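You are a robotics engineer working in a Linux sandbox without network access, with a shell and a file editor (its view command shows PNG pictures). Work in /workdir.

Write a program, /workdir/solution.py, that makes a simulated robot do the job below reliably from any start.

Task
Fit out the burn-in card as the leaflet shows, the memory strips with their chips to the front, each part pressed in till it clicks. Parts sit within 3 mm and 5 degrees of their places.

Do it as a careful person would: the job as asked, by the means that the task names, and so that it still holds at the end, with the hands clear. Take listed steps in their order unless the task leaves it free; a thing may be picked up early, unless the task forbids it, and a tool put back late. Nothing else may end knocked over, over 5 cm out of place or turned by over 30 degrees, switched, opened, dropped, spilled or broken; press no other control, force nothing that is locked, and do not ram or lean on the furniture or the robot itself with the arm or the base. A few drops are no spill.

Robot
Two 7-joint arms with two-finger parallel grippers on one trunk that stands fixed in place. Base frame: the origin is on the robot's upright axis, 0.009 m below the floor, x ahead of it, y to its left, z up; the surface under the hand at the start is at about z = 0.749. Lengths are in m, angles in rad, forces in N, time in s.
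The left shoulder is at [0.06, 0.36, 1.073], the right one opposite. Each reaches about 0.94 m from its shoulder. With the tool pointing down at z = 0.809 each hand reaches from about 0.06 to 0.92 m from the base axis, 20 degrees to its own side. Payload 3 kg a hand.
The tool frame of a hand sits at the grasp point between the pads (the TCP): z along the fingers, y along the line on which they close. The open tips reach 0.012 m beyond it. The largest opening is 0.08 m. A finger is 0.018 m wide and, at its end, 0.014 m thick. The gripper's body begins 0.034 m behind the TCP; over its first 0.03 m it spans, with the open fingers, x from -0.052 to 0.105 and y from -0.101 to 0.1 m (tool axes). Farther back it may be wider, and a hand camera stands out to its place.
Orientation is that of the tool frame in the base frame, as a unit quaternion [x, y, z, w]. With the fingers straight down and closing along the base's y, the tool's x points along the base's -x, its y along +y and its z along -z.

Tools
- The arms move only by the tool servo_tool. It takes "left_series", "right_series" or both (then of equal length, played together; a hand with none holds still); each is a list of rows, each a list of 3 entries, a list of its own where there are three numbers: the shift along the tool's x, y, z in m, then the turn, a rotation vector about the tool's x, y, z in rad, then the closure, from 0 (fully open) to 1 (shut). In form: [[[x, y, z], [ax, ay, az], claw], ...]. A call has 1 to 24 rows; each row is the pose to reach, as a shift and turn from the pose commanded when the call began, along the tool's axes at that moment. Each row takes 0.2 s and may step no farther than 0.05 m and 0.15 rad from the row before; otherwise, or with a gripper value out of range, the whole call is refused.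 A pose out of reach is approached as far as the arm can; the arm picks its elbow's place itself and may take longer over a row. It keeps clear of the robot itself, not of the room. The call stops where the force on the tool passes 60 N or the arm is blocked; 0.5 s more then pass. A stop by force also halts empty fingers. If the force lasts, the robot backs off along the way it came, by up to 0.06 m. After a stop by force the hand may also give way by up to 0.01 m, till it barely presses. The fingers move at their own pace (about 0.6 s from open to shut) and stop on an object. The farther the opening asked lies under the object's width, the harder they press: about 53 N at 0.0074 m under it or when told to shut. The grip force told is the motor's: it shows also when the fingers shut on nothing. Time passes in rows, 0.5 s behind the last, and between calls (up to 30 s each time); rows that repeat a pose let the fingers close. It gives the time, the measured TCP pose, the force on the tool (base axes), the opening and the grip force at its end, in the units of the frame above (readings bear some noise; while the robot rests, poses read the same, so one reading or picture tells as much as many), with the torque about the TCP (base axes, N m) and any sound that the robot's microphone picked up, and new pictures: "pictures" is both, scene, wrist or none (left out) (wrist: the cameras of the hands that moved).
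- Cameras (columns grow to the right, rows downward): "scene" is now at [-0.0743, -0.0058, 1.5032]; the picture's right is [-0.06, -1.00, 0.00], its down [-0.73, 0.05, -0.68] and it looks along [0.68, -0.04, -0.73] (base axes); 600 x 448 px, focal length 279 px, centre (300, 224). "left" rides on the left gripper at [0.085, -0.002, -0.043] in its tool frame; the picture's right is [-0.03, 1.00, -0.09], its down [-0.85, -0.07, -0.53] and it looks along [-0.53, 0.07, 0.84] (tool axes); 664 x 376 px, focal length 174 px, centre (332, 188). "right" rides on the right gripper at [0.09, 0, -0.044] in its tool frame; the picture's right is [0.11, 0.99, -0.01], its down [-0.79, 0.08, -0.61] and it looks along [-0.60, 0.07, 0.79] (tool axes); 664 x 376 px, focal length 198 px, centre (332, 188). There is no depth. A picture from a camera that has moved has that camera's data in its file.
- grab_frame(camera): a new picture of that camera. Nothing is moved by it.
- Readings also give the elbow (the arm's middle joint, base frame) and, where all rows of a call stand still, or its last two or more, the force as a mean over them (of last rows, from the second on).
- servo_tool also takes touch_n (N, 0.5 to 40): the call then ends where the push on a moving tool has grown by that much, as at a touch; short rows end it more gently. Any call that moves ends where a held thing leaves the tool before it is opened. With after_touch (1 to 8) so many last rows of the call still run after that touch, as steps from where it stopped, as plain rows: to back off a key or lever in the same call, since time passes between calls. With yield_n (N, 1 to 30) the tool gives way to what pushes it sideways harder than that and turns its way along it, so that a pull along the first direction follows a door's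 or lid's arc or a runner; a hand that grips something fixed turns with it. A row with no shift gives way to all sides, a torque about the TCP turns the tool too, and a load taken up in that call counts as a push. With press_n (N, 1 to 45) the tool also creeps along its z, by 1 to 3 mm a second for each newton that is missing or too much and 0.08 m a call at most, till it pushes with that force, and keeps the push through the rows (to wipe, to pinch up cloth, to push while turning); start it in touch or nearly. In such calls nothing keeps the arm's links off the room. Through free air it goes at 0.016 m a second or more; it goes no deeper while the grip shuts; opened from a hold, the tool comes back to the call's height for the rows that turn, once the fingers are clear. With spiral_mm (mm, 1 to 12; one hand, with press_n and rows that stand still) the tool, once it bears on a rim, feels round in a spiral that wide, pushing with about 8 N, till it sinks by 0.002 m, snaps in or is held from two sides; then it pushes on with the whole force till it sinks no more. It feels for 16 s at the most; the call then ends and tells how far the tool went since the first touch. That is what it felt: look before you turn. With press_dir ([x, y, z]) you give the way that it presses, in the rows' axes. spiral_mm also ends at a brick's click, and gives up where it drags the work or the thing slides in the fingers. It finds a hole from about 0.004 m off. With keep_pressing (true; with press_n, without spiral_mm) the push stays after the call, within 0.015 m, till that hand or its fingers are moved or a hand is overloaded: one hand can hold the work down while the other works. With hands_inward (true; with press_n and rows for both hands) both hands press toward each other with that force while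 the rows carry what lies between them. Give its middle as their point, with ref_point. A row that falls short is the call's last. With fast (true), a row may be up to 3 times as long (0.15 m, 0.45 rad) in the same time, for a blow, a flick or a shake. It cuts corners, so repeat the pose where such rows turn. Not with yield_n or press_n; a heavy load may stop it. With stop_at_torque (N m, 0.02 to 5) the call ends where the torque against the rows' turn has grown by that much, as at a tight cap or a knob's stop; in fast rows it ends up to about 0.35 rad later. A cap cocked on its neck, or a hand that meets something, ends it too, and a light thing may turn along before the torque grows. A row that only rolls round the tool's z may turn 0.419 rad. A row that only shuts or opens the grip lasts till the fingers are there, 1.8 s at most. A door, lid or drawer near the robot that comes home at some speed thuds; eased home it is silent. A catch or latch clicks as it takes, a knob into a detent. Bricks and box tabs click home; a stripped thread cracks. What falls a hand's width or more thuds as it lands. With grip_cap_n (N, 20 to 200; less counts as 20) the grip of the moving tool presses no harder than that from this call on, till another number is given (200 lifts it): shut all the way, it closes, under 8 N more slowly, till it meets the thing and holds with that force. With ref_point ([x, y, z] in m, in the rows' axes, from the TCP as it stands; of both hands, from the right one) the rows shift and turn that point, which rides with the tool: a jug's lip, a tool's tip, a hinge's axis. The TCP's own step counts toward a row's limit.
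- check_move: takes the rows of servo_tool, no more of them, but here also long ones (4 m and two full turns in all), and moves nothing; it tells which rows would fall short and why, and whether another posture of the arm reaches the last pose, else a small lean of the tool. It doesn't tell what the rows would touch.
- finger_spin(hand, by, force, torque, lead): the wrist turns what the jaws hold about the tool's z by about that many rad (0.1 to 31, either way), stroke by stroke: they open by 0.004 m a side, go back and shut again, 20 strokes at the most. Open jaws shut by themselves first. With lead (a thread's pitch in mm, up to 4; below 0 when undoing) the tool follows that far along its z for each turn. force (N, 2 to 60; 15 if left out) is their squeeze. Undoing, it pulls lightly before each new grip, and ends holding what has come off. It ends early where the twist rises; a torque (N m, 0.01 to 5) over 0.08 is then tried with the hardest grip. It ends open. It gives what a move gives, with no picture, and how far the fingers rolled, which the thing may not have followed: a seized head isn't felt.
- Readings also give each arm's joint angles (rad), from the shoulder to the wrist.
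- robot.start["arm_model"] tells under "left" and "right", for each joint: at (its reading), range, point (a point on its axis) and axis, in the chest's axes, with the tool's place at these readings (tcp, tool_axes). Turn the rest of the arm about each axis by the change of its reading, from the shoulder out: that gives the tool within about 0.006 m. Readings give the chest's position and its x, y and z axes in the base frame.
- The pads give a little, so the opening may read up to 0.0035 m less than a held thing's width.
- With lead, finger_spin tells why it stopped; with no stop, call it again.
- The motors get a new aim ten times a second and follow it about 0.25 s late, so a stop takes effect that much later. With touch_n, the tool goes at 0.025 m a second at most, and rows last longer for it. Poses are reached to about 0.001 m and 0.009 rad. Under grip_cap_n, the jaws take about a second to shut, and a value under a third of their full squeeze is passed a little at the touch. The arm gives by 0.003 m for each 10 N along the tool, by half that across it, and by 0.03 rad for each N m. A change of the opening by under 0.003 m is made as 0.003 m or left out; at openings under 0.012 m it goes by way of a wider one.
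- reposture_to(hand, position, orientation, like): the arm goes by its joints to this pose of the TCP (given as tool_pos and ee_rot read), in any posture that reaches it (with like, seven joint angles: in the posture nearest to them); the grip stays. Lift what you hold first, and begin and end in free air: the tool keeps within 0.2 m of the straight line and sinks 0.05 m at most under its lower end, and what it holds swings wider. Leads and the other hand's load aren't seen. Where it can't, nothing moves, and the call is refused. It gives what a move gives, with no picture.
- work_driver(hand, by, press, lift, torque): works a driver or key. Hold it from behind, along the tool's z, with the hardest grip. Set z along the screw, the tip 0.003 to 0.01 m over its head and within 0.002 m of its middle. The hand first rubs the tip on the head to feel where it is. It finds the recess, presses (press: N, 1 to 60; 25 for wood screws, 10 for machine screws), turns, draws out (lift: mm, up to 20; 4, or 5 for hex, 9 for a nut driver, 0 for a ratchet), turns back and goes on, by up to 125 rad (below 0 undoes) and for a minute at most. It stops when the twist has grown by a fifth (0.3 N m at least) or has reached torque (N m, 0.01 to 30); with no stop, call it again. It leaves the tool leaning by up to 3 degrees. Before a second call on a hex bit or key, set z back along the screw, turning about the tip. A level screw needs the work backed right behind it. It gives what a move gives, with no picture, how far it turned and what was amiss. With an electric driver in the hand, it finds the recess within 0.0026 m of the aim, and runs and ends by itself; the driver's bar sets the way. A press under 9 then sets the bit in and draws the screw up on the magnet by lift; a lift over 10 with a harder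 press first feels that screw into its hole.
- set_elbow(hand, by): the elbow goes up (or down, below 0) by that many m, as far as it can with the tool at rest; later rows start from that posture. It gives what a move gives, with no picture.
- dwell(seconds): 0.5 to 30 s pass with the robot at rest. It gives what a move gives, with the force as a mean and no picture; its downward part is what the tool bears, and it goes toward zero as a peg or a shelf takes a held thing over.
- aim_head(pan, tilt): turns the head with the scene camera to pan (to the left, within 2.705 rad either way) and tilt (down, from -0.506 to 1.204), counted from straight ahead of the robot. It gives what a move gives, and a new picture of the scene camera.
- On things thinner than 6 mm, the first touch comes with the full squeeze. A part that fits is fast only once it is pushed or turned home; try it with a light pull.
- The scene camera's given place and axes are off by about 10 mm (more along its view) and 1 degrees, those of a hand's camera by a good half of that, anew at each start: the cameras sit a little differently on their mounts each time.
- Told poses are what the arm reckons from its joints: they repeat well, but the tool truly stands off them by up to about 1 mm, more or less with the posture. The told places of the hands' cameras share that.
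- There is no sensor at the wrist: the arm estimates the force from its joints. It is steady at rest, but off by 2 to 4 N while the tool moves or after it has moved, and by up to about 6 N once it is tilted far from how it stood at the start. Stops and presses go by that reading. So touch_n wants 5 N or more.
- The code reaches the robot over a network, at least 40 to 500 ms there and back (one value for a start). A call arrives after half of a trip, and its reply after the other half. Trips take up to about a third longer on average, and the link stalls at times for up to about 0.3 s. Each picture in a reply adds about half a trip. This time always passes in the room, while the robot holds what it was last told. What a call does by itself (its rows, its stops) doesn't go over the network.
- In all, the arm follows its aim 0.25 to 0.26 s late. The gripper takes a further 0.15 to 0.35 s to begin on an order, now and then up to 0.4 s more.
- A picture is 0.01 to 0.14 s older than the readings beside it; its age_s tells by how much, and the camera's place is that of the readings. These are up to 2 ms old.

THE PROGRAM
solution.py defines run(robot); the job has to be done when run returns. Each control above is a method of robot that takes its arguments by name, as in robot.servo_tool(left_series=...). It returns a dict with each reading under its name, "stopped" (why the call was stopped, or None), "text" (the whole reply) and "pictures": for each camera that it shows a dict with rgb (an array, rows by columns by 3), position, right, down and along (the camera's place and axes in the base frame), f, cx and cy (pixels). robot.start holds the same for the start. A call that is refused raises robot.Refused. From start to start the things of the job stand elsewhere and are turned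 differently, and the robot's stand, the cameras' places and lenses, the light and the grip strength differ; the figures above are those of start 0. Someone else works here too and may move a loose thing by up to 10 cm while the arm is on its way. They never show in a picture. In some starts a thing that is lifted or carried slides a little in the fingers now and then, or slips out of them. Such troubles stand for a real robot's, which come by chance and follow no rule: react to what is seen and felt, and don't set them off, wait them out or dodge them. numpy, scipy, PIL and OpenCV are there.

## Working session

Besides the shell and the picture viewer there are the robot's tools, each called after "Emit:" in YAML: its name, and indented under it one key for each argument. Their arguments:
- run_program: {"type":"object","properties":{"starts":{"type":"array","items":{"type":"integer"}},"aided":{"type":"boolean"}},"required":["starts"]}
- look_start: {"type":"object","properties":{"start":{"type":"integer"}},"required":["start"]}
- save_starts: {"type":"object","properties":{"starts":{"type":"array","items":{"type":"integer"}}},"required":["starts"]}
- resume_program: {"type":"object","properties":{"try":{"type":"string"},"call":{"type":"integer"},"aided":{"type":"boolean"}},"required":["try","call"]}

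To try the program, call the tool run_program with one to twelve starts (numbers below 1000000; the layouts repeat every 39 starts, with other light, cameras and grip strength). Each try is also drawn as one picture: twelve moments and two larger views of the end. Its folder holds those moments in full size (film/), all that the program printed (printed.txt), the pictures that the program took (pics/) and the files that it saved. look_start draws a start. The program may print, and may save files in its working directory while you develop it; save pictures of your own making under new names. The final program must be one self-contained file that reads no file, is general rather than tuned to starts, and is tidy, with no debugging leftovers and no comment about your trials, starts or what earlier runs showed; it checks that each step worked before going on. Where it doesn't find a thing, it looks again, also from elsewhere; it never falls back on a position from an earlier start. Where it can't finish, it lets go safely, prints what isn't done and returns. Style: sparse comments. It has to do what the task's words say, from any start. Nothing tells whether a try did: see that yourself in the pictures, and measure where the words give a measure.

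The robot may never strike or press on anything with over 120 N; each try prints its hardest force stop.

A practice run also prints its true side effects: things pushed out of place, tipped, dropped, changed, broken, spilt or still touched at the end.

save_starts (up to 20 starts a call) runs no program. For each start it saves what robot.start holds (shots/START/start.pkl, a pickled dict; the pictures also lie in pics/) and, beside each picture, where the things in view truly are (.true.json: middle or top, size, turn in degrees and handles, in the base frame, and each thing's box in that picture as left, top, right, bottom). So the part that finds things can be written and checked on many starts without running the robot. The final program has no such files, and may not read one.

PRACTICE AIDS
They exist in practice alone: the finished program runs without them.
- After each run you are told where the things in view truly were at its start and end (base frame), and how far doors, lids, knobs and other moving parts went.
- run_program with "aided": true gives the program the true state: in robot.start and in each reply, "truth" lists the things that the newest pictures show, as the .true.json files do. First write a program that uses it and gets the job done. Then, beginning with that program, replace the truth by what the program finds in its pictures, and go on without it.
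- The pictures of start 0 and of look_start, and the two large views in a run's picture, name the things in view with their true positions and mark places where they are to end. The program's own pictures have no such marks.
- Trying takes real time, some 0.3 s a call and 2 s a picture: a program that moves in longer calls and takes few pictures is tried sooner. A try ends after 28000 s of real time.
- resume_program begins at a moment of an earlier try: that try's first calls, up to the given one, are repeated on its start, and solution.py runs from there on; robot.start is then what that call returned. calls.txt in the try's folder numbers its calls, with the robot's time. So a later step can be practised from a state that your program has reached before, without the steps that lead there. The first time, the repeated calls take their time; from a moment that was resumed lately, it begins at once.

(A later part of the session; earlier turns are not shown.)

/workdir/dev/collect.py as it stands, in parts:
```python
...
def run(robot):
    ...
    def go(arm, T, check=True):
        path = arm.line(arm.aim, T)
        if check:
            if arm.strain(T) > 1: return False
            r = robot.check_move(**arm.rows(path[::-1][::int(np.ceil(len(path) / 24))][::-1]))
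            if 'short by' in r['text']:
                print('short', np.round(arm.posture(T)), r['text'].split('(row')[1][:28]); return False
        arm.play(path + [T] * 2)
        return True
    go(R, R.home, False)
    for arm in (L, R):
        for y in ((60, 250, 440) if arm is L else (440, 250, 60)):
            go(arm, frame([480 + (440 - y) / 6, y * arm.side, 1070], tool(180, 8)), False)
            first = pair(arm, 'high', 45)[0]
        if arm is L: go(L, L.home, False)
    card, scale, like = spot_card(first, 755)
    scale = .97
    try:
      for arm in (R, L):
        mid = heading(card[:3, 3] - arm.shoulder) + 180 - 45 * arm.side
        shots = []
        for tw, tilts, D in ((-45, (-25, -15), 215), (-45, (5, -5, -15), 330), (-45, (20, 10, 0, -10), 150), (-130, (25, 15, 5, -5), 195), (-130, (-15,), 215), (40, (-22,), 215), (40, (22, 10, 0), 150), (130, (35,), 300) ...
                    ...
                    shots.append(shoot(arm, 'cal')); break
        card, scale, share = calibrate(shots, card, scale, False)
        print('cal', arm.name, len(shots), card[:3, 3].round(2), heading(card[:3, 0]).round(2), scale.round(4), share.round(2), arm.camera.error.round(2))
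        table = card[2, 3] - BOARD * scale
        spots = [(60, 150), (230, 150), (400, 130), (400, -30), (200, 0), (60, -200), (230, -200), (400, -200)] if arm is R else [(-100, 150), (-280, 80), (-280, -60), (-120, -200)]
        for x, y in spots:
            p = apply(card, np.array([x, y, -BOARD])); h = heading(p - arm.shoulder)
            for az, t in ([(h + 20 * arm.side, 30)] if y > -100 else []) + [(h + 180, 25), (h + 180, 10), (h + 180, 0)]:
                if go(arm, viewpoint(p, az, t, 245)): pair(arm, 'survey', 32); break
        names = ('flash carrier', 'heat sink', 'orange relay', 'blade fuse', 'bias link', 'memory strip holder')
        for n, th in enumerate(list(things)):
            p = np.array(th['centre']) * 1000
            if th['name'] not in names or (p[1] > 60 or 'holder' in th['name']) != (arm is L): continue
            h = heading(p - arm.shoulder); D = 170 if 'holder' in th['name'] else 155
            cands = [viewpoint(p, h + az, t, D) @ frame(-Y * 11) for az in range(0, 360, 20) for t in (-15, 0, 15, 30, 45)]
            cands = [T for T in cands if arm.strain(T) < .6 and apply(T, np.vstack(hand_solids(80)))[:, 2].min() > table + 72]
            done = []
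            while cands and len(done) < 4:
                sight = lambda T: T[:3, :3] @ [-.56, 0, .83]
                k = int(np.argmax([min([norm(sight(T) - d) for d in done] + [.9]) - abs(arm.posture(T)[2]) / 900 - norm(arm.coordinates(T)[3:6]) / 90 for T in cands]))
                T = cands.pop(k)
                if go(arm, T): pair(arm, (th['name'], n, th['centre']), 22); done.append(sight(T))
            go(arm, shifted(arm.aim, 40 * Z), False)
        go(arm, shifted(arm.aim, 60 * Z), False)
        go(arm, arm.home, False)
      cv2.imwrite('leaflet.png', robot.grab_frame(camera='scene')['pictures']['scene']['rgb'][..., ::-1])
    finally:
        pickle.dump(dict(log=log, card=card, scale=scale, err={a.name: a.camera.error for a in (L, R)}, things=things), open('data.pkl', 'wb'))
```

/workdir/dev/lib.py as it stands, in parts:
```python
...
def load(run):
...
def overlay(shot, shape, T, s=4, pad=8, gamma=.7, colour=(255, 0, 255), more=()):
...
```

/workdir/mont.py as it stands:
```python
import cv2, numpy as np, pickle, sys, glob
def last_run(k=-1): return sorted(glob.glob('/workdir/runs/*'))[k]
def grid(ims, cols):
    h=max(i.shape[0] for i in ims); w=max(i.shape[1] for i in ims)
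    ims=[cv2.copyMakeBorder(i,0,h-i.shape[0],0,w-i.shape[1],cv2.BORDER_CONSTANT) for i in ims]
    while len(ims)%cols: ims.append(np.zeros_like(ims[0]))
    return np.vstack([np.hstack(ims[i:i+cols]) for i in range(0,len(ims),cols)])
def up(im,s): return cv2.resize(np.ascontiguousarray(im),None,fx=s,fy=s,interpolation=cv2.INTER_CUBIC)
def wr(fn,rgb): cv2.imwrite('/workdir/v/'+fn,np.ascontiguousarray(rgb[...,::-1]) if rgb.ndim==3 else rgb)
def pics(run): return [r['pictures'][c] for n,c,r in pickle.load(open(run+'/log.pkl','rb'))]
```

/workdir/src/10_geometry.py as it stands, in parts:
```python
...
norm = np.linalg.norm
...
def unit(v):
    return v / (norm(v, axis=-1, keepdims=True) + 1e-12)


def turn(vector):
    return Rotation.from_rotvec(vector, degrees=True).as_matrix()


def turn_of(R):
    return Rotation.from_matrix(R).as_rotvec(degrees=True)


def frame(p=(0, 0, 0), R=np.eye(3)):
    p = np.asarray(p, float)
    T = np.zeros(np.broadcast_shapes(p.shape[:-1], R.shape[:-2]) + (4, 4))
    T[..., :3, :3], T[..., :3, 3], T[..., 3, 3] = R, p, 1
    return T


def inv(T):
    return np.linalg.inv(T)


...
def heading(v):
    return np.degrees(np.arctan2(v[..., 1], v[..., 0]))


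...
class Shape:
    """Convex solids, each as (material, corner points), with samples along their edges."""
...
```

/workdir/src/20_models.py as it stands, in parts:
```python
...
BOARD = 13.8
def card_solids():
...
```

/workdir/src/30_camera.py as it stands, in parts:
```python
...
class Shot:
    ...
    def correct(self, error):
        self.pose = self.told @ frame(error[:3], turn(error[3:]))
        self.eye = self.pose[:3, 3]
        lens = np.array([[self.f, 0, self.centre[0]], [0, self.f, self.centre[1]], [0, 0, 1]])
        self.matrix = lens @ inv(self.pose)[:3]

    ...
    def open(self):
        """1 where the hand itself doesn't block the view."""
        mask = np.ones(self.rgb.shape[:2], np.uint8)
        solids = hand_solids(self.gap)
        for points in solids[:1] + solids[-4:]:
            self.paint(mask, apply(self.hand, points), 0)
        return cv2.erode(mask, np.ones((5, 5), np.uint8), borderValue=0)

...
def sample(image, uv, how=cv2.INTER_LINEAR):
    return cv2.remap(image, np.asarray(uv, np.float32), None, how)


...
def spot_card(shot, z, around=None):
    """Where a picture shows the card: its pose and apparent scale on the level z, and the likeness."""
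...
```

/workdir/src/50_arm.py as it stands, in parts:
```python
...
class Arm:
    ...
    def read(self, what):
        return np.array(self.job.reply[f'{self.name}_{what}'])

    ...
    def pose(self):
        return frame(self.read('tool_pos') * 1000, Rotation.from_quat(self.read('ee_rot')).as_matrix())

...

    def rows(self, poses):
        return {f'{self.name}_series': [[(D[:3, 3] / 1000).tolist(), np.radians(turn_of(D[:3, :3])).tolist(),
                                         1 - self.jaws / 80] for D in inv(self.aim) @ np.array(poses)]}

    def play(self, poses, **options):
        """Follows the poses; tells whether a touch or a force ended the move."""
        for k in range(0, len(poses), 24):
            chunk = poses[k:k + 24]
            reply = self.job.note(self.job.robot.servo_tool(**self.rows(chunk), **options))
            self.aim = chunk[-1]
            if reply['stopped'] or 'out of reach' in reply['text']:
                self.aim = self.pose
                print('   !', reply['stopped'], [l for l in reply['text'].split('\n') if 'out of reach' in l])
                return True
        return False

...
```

Emit:
run_program:
  starts: [17,18,10]
  aided: true

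```text
start 17: the program ran to its end; ended at 384 s after 394 calls; force stops 0; side effects: none; picture: runs/012_start17/film.png
truly, at the start (base frame, m): memory strip middle [0.636, 0.249, 0.76], turned -16.0 degrees; memory strip middle [0.629, 0.226, 0.76], turned -16.0 degrees; memory strip middle [0.623, 0.204, 0.76], turned -16.0 degrees; memory strip middle [0.616, 0.181, 0.76], turned -16.0 degrees; flash carrier middle [0.778, -0.151, 0.752], turned -110.0 degrees; flash carrier middle [0.709, -0.137, 0.755], turned -35.0 degrees; heat sink middle [0.799, -0.21, 0.75], turned 152.0 degrees; orange relay middle [0.528, 0.123, 0.747], turned -147.0 degrees; blade fuse middle [0.602, -0.285, 0.741], turned -174.0 degrees; blade fuse middle [0.508, -0.061, 0.741], turned -72.0 degrees; bias link middle [0.734, -0.289, 0.743], turned 149.0 degrees; bias link middle [0.526, 0.045, 0.743], turned -151.0 degrees; plug holder middle [0.663, -0.182, 0.746], turned -92.0 degrees; scorched contact block middle [0.632, -0.361, 0.753], turned -109.0 degrees; spare part pad middle [0.632, -0.361, 0.742]; socket thumb nut middle [0.553, -0.471, 0.803], turned -47.0 degrees
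truly, at the end (base frame, m): memory strip middle [0.636, 0.249, 0.76], turned -16.0 degrees; memory strip middle [0.629, 0.226, 0.76], turned -16.0 degrees; memory strip middle [0.623, 0.204, 0.76], turned -16.0 degrees; memory strip middle [0.616, 0.181, 0.76], turned -16.0 degrees; flash carrier middle [0.778, -0.151, 0.752], turned -110.0 degrees; flash carrier middle [0.709, -0.137, 0.755], turned -35.0 degrees; heat sink middle [0.799, -0.21, 0.75], turned 152.0 degrees; orange relay middle [0.528, 0.123, 0.747], turned -147.0 degrees; blade fuse middle [0.602, -0.285, 0.741], turned -174.0 degrees; blade fuse middle [0.508, -0.061, 0.741], turned -72.0 degrees; bias link middle [0.734, -0.289, 0.743], turned 149.0 degrees; bias link middle [0.526, 0.045, 0.743], turned -151.0 degrees; socket thumb nut middle [0.553, -0.471, 0.803], turned -47.0 degrees; pressure plate middle [0.579, -0.499, 0.791], turned -47.0 degrees; socket thumb nut middle [0.606, -0.527, 0.803], turned -47.0 degrees; guide frame middle [0.579, -0.499, 0.776], turned -47.0 degrees
at its end (1 i
short [654.  53.  84.]  13: joint 7 at its end (1 i
short [602.  33. 100.]  14: joint 7 at its end (1 i
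short [619.  41. 122.]  14: joint 7 at its end (1 i
short [642.  51. 141.]  13: joint 7 at its end (1 i
short [588.  44. 125.]  13: joint 7 at its end (1 i
short [589.  44. 105.]  13: joint 7 at its end (1 i
short [592.  44.  84.]  13: joint 7 at its end (1 i
short [541.  26. 103.]  14: joint 7 at its end (1 i
short [559.  34. 125.]  14: joint 7 at its end (1 i
short [656.  53. 125.]  13: joint 7 at its end (1 i
short [657.  54. 105.]  13: joint 7 at its end (1 i
short [660.  54.  84.]  13: joint 7 at its end (1 i
short [608.  34.  99.]  14: joint 7 at its end (1 i
short [625.  42. 121.]  14: joint 7 at its end (1 i
short [648.  51. 141.]  13: joint 7 at its end (1 i
short [674.  62. 112.]  13: joint 2, 7 at its end (
short [450.  28. 125.]  13: joint 7 at its end (1 i
short [451.  28. 104.]  13: joint 7 at its end (1 i
short [454.  28.  84.]  13: joint 7 at its end (1 i
short [442.  27. 125.]  13: joint 7 at its end (1 i
short [443.  27. 104.]  13: joint 7 at its end (1 i
short [446.  28.  84.]  13: joint 7 at its end (1 i
short [580.  42. 125.]  13: joint 7 at its end (1 i
short [582.  42. 105.]  13: joint 7 at its end (1 i
short [584.  42.  84.]  13: joint 7 at its end (1 i
short [534.  25. 104.]  14: joint 7 at its end (1 i
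short [552.  33. 127.]  14: joint 7 at its end (1 i
short [600.  50. 108.]  13: joint 2, 7 at its end (
short [520.  35. 125.]  13: joint 7 at its end (1 i
short [521.  35. 104.]  13: joint 7 at its end (1 i
short [524.  35.  84.]  13: joint 2, 7 at its end (
short [477.  19. 109.]  14: joint 7 at its end (1 i
short [494.  27. 131.]  14: joint 7 at its end (1 i
short [541.  43. 105.]  13: joint 7 at its end (1 i
cal left 10 [667.44  10.49 752.33] -83.69 0.9791 0.38 [ 1.22 -0.48  7.1   0.15 -0.38 -0.45]
short [449.  29. 125.]  13: joint 7 at its end (1 i
short [447.  29. 106.]  13: joint 7 at its end (1 i
short [445.  28.  86.]  13: joint 7 at its end (1 i
short [425.  23. 137.]  14: joint 7 at its end (1 i
short [405.  15. 118.]  14: joint 7 at its end (1 i
short [471.  37. 102.]  13: joint 7 at its end (1 i
short [506.  35. 126.]  13: joint 7 at its end (1 i
short [502.  35. 106.]  13: joint 7 at its end (1 i
short [497.  35.  86.]  13: joint 7 at its end (1 i
short [476.  28. 133.]  14: joint 7 at its end (1 i
short [451.  19. 113.]  14: joint 7 at its end (1 i
short [526.  44. 106.]  13: joint 7 at its end (1 i

start 18: the program ran to its end; ended at 434 s after 383 calls; force stops 0; side effects: none; picture: runs/012_start18/film.png
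truly, at the start (base frame, m): memory strip middle [0.716, 0.171, 0.757], turned -48.0 degrees; memory strip middle [0.701, 0.157, 0.757], turned 132.0 degrees; memory strip middle [0.684, 0.142, 0.757], turned 132.0 degrees; memory strip middle [0.667, 0.126, 0.757], turned 132.0 degrees; flash carrier middle [0.681, -0.371, 0.747], turned -22.0 degrees; flash carrier middle [0.765, -0.411, 0.747], turned -119.0 degrees; heat sink middle [0.842, -0.221, 0.747], turned 78.0 degrees; orange relay middle [0.507, -0.196, 0.745], turned -178.0 degrees; blade fuse middle [0.503, -0.1, 0.739], turned 70.0 degrees; blade fuse middle [0.547, -0.142, 0.739], turned 65.0 degrees; bias link middle [0.576, -0.064, 0.741], turned -140.0 degrees; bias link middle [0.777, -0.219, 0.745], turned 134.0 degrees; scorched contact block middle [0.572, -0.378, 0.752], turned -59.0 degrees; spare part pad middle [0.572, -0.378, 0.74]; socket thumb nut middle [0.6, -0.503, 0.804], turned -55.0 degrees; plug holder middle [0.684, -0.245, 0.744], turned -111.0 degrees
truly, at the end (base frame, m): memory strip middle [0.716, 0.171, 0.757], turned -48.0 degrees; memory strip middle [0.701, 0.157, 0.757], turned 132.0 degrees; memory strip middle [0.684, 0.142, 0.757], turned 132.0 degrees; memory strip middle [0.667, 0.126, 0.757], turned 132.0 degrees; flash carrier middle [0.681, -0.371, 0.747], turned -22.0 degrees; flash carrier middle [0.765, -0.411, 0.747], turned -119.0 degrees; heat sink middle [0.842, -0.221, 0.747], turned 78.0 degrees; orange relay middle [0.507, -0.196, 0.745], turned -178.0 degrees; blade fuse middle [0.503, -0.1, 0.739], turned 70.0 degrees; blade fuse middle [0.547, -0.142, 0.739], turned 65.0 degrees; bias link middle [0.576, -0.064, 0.741], turned -140.0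 degrees; bias link middle [0.777, -0.219, 0.745], turned 134.0 degrees; socket thumb nut middle [0.6, -0.503, 0.804], turned -55.0 degrees; pressure plate middle [0.623, -0.536, 0.792], turned -55.0 degrees; scorched contact block middle [0.572, -0.378, 0.752], turned -59.0 degrees; guide frame middle [0.623, -0.536, 0.776], turned -55.0 degrees
cal right 10 [735.   -64.97 750.25] -99.39 0.9538 0.4 [-1.55  0.03 -0.98 -0.27  0.33  0.21]
short [523.  36. 125.]  13: joint 7 at its end (1 i
short [525.  36. 104.]  13: joint 7 at its end (1 i
short [527.  36.  84.]  13: joint 7 at its end (1 i
short [480.  20. 108.]  14: joint 7 at its end (1 i
short [497.  28. 130.]  14: joint 7 at its end (1 i
short [544.  44. 105.]  13: joint 7 at its end (1 i
short [609.  46. 125.]  13: joint 7 at its end (1 i
short [610.  46. 105.]  13: joint 7 at its end (1 i
short [613.  46.  84.]  13: joint 7 at its end (1 i
short [562.  28. 102.]  14: joint 7 at its end (1 i
short [580.  36. 125.]  14: joint 7 at its end (1 i
short [379.  23. 125.]  13: joint 7 at its end (1 i
short [380.  23. 104.]  13: joint 7 at its end (1 i
short [383.  23.  84.]  13: joint 7 at its end (1 i
short [353.  11. 122.]  14: joint 7 at its end (1 i
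short [404.  32.  97.]  13: joint 7 at its end (1 i
short [417.  25. 125.]  13: joint 7 at its end (1 i
short [418.  25. 104.]  13: joint 7 at its end (1 i
short [421.  25.  84.]  13: joint 7 at its end (1 i
short [437.  27. 125.]  13: joint 7 at its end (1 i
short [438.  27. 104.]  13: joint 7 at its end (1 i
short [441.  27.  84.]  13: joint 7 at its end (1 i
short [498.  32. 125.]  13: joint 7 at its end (1 i
short [499.  33. 104.]  13: joint 7 at its end (1 i
short [502.  33.  84.]  13: joint 7 at its end (1 i
short [456.  17. 111.]  14: joint 7 at its end (1 i
short [473.  25. 133.]  14: joint 7 at its end (1 i
short [519.  41. 104.]  13: joint 2, 7 at its end (
short [633.  49. 125.]  13: joint 7 at its end (1 i
short [634.  49. 105.]  13: joint 7 at its end (1 i
short [637.  50.  84.]  13: joint 7 at its end (1 i
short [586.  30. 101.]  14: joint 7 at its end (1 i
short [603.  39. 123.]  14: joint 7 at its end (1 i
cal left 9 [735.36 -63.96 749.55] -99.58 0.9535 0.39 [ 4.32 -1.68 -5.98  0.07 -0.4   0.5 ]
short [587.  44. 126.]  13: joint 7 at its end (1 i
short [583.  44. 106.]  13: joint 7 at its end (1 i
short [579.  43.  86.]  13: joint 7 at its end (1 i
short [554.  34. 128.]  14: joint 7 at its end (1 i
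short [528.  26. 107.]  14: joint 7 at its end (1 i
short [606.  52. 109.]  13: joint 2, 7 at its end (

start 10: the program ran to its end; ended at 559 s after 393 calls; force stops 0; side effects: none; picture: runs/012_start10/film.png
truly, at the start (base frame, m): memory strip middle [0.64, 0.42, 0.755], turned -152.0 degrees; memory strip middle [0.651, 0.399, 0.755], turned -152.0 degrees; memory strip middle [0.663, 0.378, 0.755], turned -152.0 degrees; memory strip middle [0.674, 0.357, 0.755], turned -152.0 degrees; flash carrier middle [0.454, 0.157, 0.744], turned 54.0 degrees; flash carrier middle [0.799, -0.132, 0.744], turned -162.0 degrees; heat sink middle [0.762, 0.189, 0.744], turned 163.0 degrees; orange relay middle [0.751, 0.004, 0.741], turned 11.0 degrees; blade fuse middle [0.727, -0.115, 0.74], turned 56.0 degrees; blade fuse middle [0.481, -0.013, 0.736], turned -165.0 degrees; bias link middle [0.655, 0.024, 0.738], turned -63.0 degrees; bias link middle [0.507, -0.052, 0.741], turned -157.0 degrees; plug holder middle [0.628, -0.077, 0.741], turned -79.0 degrees; cube sensor middle [0.508, 0.447, 0.751], turned -71.0 degrees; scorched contact block middle [0.608, -0.207, 0.748], turned -101.0 degrees; burn-in card middle [0.605, 0.158, 0.75], turned -70.0 degrees
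truly, at the end (base frame, m): memory strip middle [0.64, 0.42, 0.755], turned -152.0 degrees; memory strip middle [0.651, 0.399, 0.755], turned -152.0 degrees; memory strip middle [0.663, 0.378, 0.755], turned -152.0 degrees; memory strip middle [0.674, 0.357, 0.755], turned -152.0 degrees; flash carrier middle [0.454, 0.157, 0.744], turned 54.0 degrees; flash carrier middle [0.799, -0.132, 0.744], turned -162.0 degrees; heat sink middle [0.762, 0.189, 0.744], turned 163.0 degrees; orange relay middle [0.751, 0.004, 0.741], turned 11.0 degrees; blade fuse middle [0.727, -0.115, 0.74], turned 56.0 degrees; blade fuse middle [0.481, -0.013, 0.736], turned -165.0 degrees; bias link middle [0.655, 0.024, 0.738], turned -63.0 degrees; bias link middle [0.507, -0.052, 0.741], turned -157.0 degrees; round sensor middle [0.491, 0.498, 0.754], turned -71.0 degrees; cube sensor middle [0.508, 0.447, 0.751], turned -71.0 degrees; clamp thumb nut middle [0.546, 0.519, 0.748], turned -71.0 degrees; clamp thumb nut middle [0.565, 0.465, 0.748], turned -71.0 degrees
ts end (1 i
short [693.  65. 113.]  13: joint 7 at its end (1 i
short [683.  58.  64.]  13: joint 7 at its end (1 i
short [617.  30.  73.]  13: joint 7 at its end (1 i
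short [668.  54. 130.]  14: joint 7 at its end (1 i
short [683.  58. 125.]  13: joint 7 at its end (1 i
short [675.  55. 139.]  14: joint 7 at its end (1 i
short [613.  46. 125.]  13: joint 7 at its end (1 i
short [614.  46. 105.]  13: joint 7 at its end (1 i
short [617.  46.  84.]  13: joint 7 at its end (1 i
short [567.  28. 102.]  14: joint 7 at its end (1 i
short [584.  36. 125.]  14: joint 7 at its end (1 i
short [632.  54. 109.]  13: joint 2, 7 at its end (
short [449.  27. 125.]  13: joint 7 at its end (1 i
short [450.  27. 104.]  13: joint 7 at its end (1 i
short [453.  28.  84.]  13: joint 7 at its end (1 i
short [611.  45. 125.]  13: joint 7 at its end (1 i
short [612.  45. 105.]  13: joint 7 at its end (1 i
short [615.  46.  84.]  13: joint 7 at its end (1 i
short [564.  27. 103.]  14: joint 7 at its end (1 i
short [582.  35. 125.]  14: joint 7 at its end (1 i
short [446.  28. 125.]  13: joint 7 at its end (1 i
short [447.  28. 104.]  13: joint 7 at its end (1 i
short [450.  28.  84.]  13: joint 7 at its end (1 i
short [425.  22. 137.]  14: joint 7 at its end (1 i
short [409.  14. 116.]  14: joint 7 at its end (1 i
short [469.  37. 101.]  13: joint 7 at its end (1 i
short [486.   3. -52.]  9: joint 5, 7 at its end (1
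short [ 486.   30. -129.]  10: joint 7 at its end (1 i
short [ 433.   13. -126.]  9: joint 5, 7 at its end (1
cal left 7 [606.65 156.22 743.44] -71.55 1.041 0.17 [-0.68 -3.41 -0.09 -0.74 -0.64  1.  ]
short [482.  10. -76.]  14: joint 5, 7 at its end (
short [368.  22. 125.]  13: joint 7 at its end (1 i
short [367.  21. 106.]  13: joint 7 at its end (1 i
short [364.  21.  86.]  13: joint 7 at its end (1 i
short [340.  11. 126.]  14: joint 7 at its end (1 i
short [393.  31.  97.]  13: joint 7 at its end (1 i
short [646.  51. 125.]  13: joint 7 at its end (1 i
short [645.  51. 105.]  13: joint 7 at its end (1 i
short [643.  51.  86.]  13: joint 7 at its end (1 i
short [615.  40. 123.]  14: joint 7 at its end (1 i
short [593.  32. 102.]  14: joint 7 at its end (1 i
short [521.  36. 126.]  13: joint 7 at its end (1 i
short [517.  36. 106.]  13: joint 7 at its end (1 i
short [512.  35.  86.]  13: joint 2, 7 at its end (
short [490.  28. 133.]  14: joint 7 at its end (1 i
short [465.  20. 112.]  14: joint 7 at its end (1 i
short [541.  44. 106.]  13: joint 2, 7 at its end (
```

```bash
ls /workdir/runs
```

```text
002_start0
003_start0
004_start0
005_start0
006_start0
007_start0
008_start0
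009_start11
009_start39
010_start0
011_start0
012_start10
012_start17
012_start18
```

```bash
cd /workdir && python - <<'EOF'
s=open('src/50_arm.py').read()
a=s.index("    def rows"); b=s.index("    def play")
s=s[:a]+'''    def rows(self, poses):
        rows, v = [], np.zeros(3)
        for D in inv(self.aim) @ np.array(poses):
            short = turn_of(D[:3, :3])
            v = min(short, short - 360 * unit(short), key=lambda w: norm(w - v))
            rows.append([(D[:3, 3] / 1000).tolist(), np.radians(v).tolist(), 1 - self.jaws / 80])
        return {f'{self.name}_series': rows}

'''+s[b:]
open('src/50_arm.py','w').write(s)
EOF
grep -h cal runs/012*/printed.txt
cat > dev/t.py <<'EOF'
from lib import *
ims=[]
for st in (17,18,10):
    d=load(st); S=[s for s in d['shots'] if s.tag=='high']
    ims+=[S[k].rgb for k in (2,10,8)]
wr('a.png',grid(ims,3))
EOF
cd dev && python t.py
```

```text
cal right 10 [604.16 159.01 747.6 ] -69.69 1.0011 0.39 [ -5.84  -5.03 -10.58  -0.    -0.54   0.33]
cal left 7 [606.65 156.22 743.44] -71.55 1.041 0.17 [-0.68 -3.41 -0.09 -0.74 -0.64  1.  ]
cal right 10 [667.11  10.44 752.66] -83.71 0.9774 0.37 [ 1.07 -1.92  3.21 -0.2  -0.45 -0.12]
cal left 10 [667.44  10.49 752.33] -83.69 0.9791 0.38 [ 1.22 -0.48  7.1   0.15 -0.38 -0.45]
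cal right 10 [735.   -64.97 750.25] -99.39 0.9538 0.4 [-1.55  0.03 -0.98 -0.27  0.33  0.21]
cal left 9 [735.36 -63.96 749.55] -99.58 0.9535 0.39 [ 4.32 -1.68 -5.98  0.07 -0.4   0.5 ]
```

View /workdir/v/a.png

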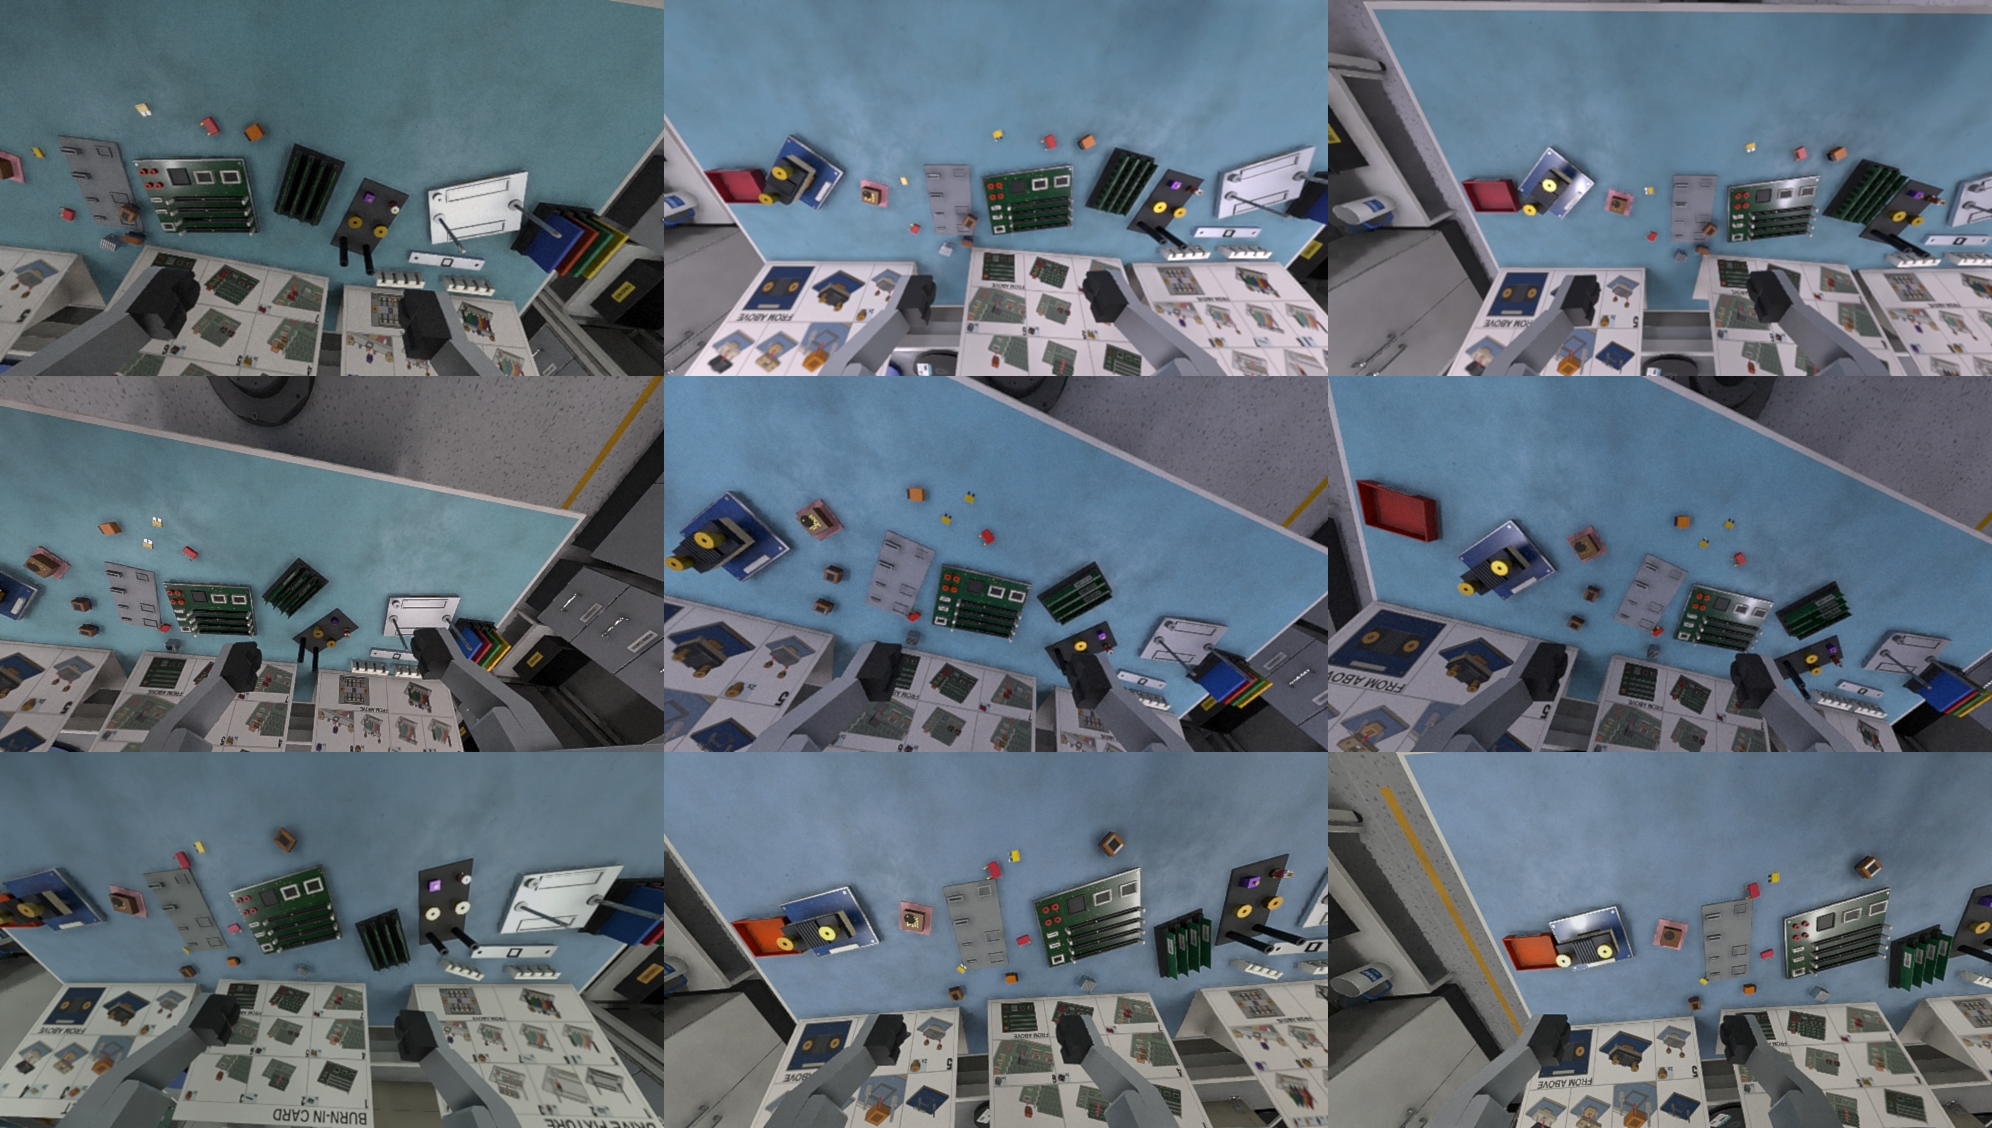

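```bash
cd /workdir && cat > dev/st.py <<'EOF'
from lib import *
def stereo(a,b,zoom=1,block=5,P1=8,P2=64,ret=False):
    if (b.eye-a.eye)@a.pose[:3,0]<0: a,b=b,a
    right=unit(b.eye-a.eye); down=unit(np.cross(a.pose[:3,2],right))
    R=np.array([right,down,np.cross(right,down)]).T
    h,w=a.open.shape; n=80
    rays=R@inv(np.diag([zoom,zoom,1])@np.array([[a.f,0,w/2+n],[0,a.f,h/2],[0,0,1]]))
    size=(int((w+n)*zoom),int(h*zoom))
    warp=lambda s,im,how,border=cv2.BORDER_CONSTANT: cv2.warpPerspective(im,s.matrix[:,:3]@rays,size,flags=how|cv2.WARP_INVERSE_MAP,borderMode=border)
    A,B=[warp(s,cv2.GaussianBlur((np.sqrt(s.rgb/255)*255).astype(np.uint8),(0,0),.6),cv2.INTER_CUBIC,cv2.BORDER_REPLICATE) for s in (a,b)]
    oa,ob=[warp(s,s.open,cv2.INTER_NEAREST) for s in (a,b)]
    m=cv2.StereoSGBM_create(0,int(n*zoom),block,P1*3*block**2,P2*3*block**2,1,31,10,40,2,cv2.STEREO_SGBM_MODE_HH)
    D=m.compute(A,B).astype(np.float32)/16
    v,u=np.indices(D.shape,np.float32)
    uv=np.dstack([u-D,v])
    ga,gb=[cv2.Sobel(i,cv2.CV_32F,1,0) for i in (A,B)]; gb=sample(gb,uv)
    mean=lambda x: cv2.blur(x.sum(2),(5,5))
    ncc=mean(ga*gb)/np.sqrt((mean(ga*ga)+150)*(mean(gb*gb)+150))
    ok=(D>4)&(oa>0)&(sample(ob,uv,cv2.INTER_NEAREST)>0)
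    P=a.eye+np.dstack([u,v,1+0*u])@rays.T*(a.f*zoom*norm(b.eye-a.eye)/np.maximum(D,1))[...,None]
    if ret: return A,P,ok,ncc
    return P[ok&(ncc>.6)]
def col(h,top): 
    return cv2.applyColorMap((np.sqrt(np.clip(h/top,0,1))*255).astype(np.uint8),cv2.COLORMAP_TURBO)[...,::-1].copy()
if __name__=='__main__':
    ims=[]
    d=load(17); table=d['card'][2,3]-BOARD*d['scale']
    S=[s for s in d['shots'] if s.tag!='cal']
    ks=[2]+[k for k in range(0,len(S),2) if S[k].tag=='survey'][1:2]+[k for k in range(0,len(S),2) if S[k].tag[0]=='flash carrier'][:1]+[k for k in range(0,len(S),2) if S[k].tag[0]=='memory strip holder'][:1]
    for k in ks:
        t=time.time(); A,P,ok,ncc=stereo(S[k],S[k+1],ret=True); print(time.time()-t)
        c=col(P[...,2]-table,120)
        ims+=[A[:,80:],(c*ok[...,None])[:,80:],(c*(ok&(ncc>.6))[...,None])[:,80:]]
    wr('a.png',grid(ims,3))
EOF
cd dev && python st.py
```

```text
0.1490793228149414
0.1456611156463623
0.127366304397583
0.12546420097351074
```

View /workdir/v/a.png

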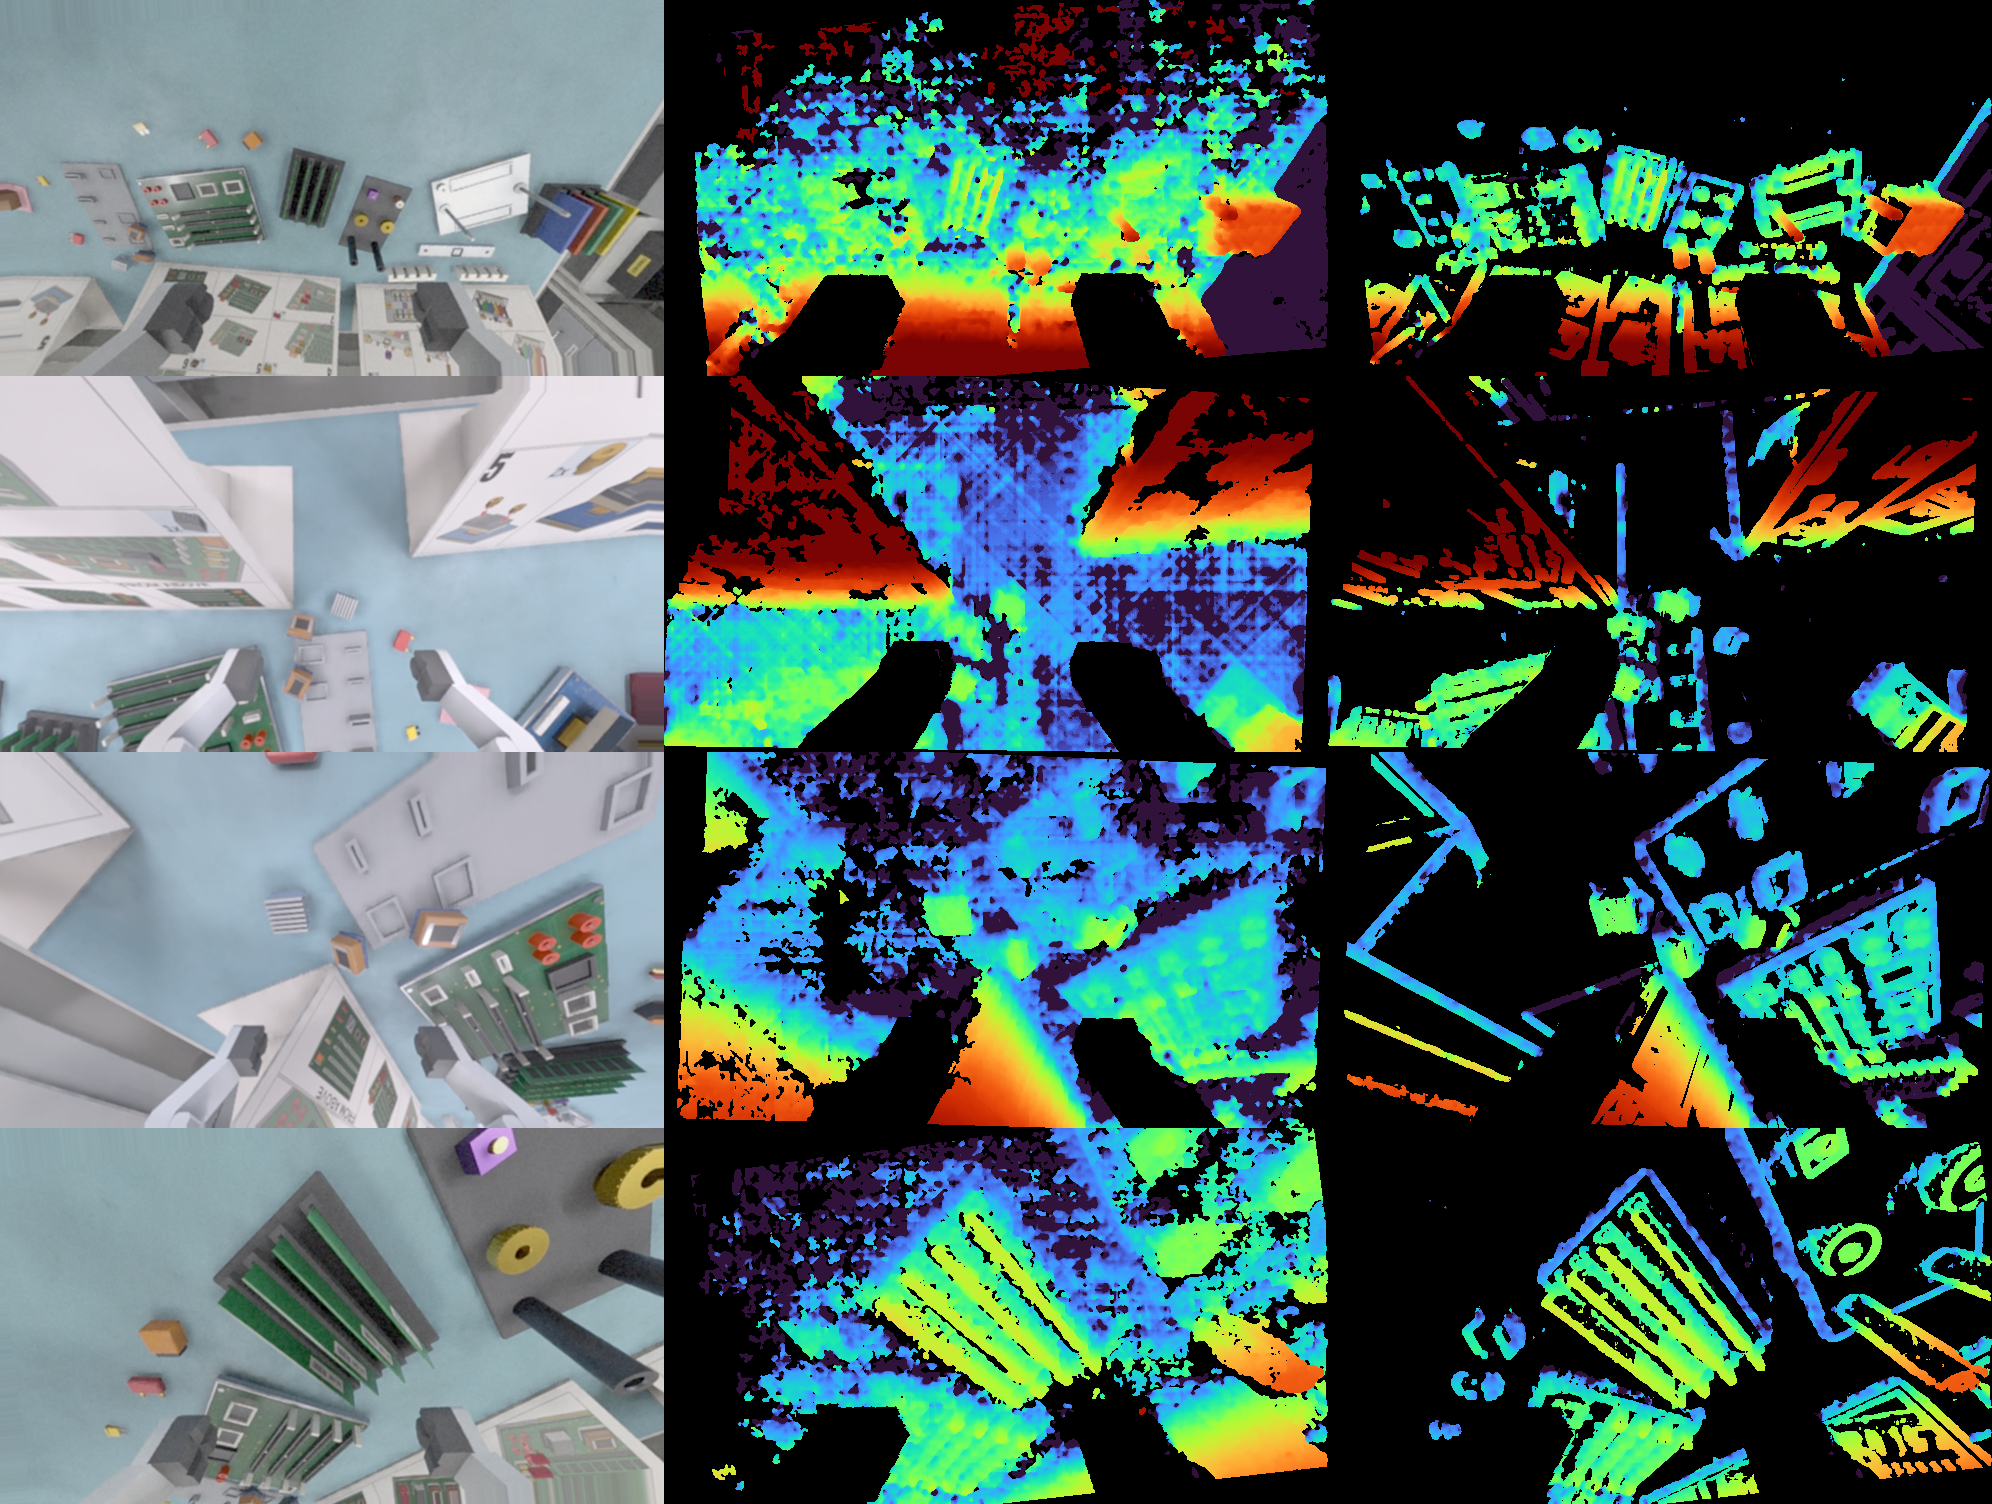

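```bash
cd /workdir && cat > dev/t.py <<'EOF'
from lib import *
d=load(10)
cal=[s for s in d['shots'] if s.tag=='cal' and s.arm=='left']
T=frame([604.16,159.01,747.6],turn(Z*-69.69))
for s in cal:
    s.correct(np.zeros(6)); q,sc,l=spot_card(s,T[2,3],T); print(q[:2,3]-T[:2,3],heading(q[:3,0]),sc,l)
sh=Shape(card_solids(),1,2)
wr('a.png',grid([overlay(s,sh,T,1.5) for s in cal],4))
EOF
cd dev && python t.py
```

```text
[-3.  5.] -69.69 0.9750000000000002 0.5514246821403503
[-1.  3.] -69.69 1.0000000000000002 0.67545485496521
[ 3. -3.] -71.69 1.0000000000000002 0.47148966789245605
[-1. -3.] -69.69 1.0250000000000004 0.6612143516540527
[5. 3.] -69.69 0.9750000000000002 0.5389440059661865
[ 5. -5.] -71.69 1.0000000000000002 0.480646550655365
[ 5. -7.] -69.69 1.0000000000000002 0.7597576975822449
```

View /workdir/v/a.png

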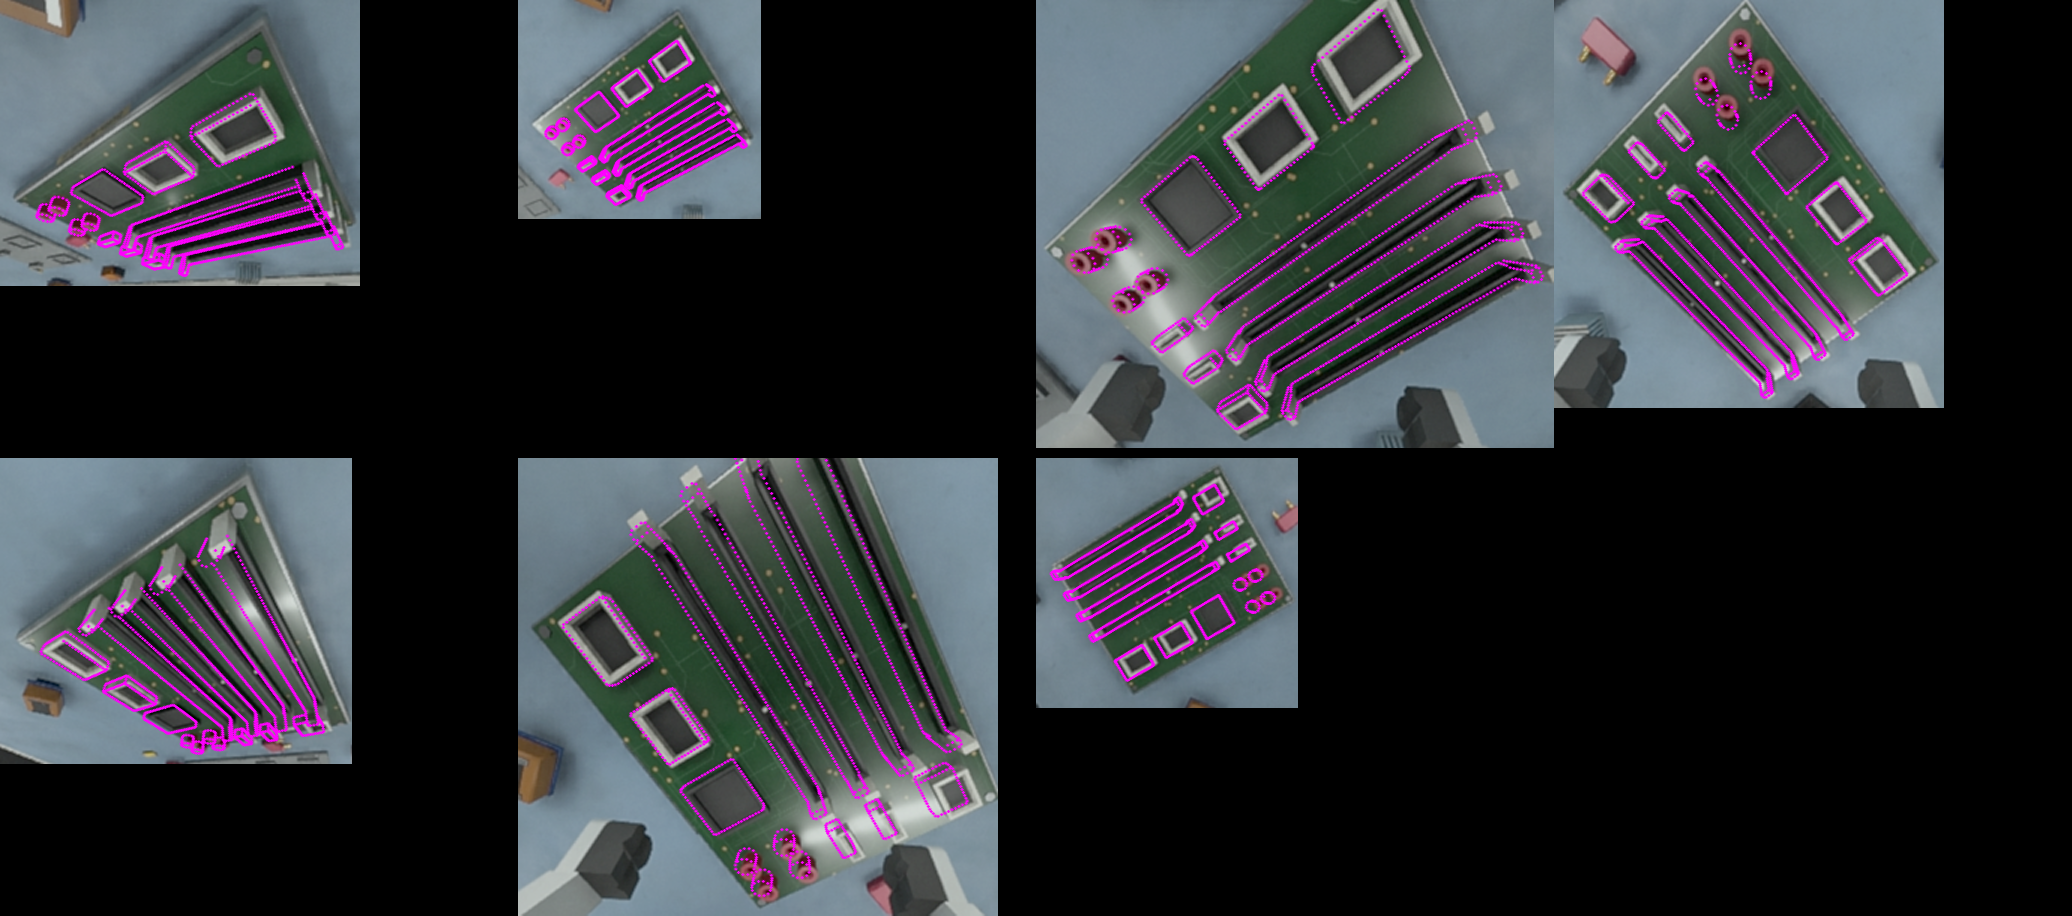

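```bash
cd /workdir && sed -i "s/'high', 45/'high', 60/; s/'survey', 32/'survey', 40/; s/th\['centre'\]), 22)/th['centre']), 28)/; s/-Y \* 11/-Y * 14/; s/print('short', np.round(arm.posture(T)), r\['text'\].split('(row')\[1\]\[:28\]); //; /print('cal'/d" dev/collect.py && cat src/*.py dev/collect.py > solution.py
```

```text
(no output)
```

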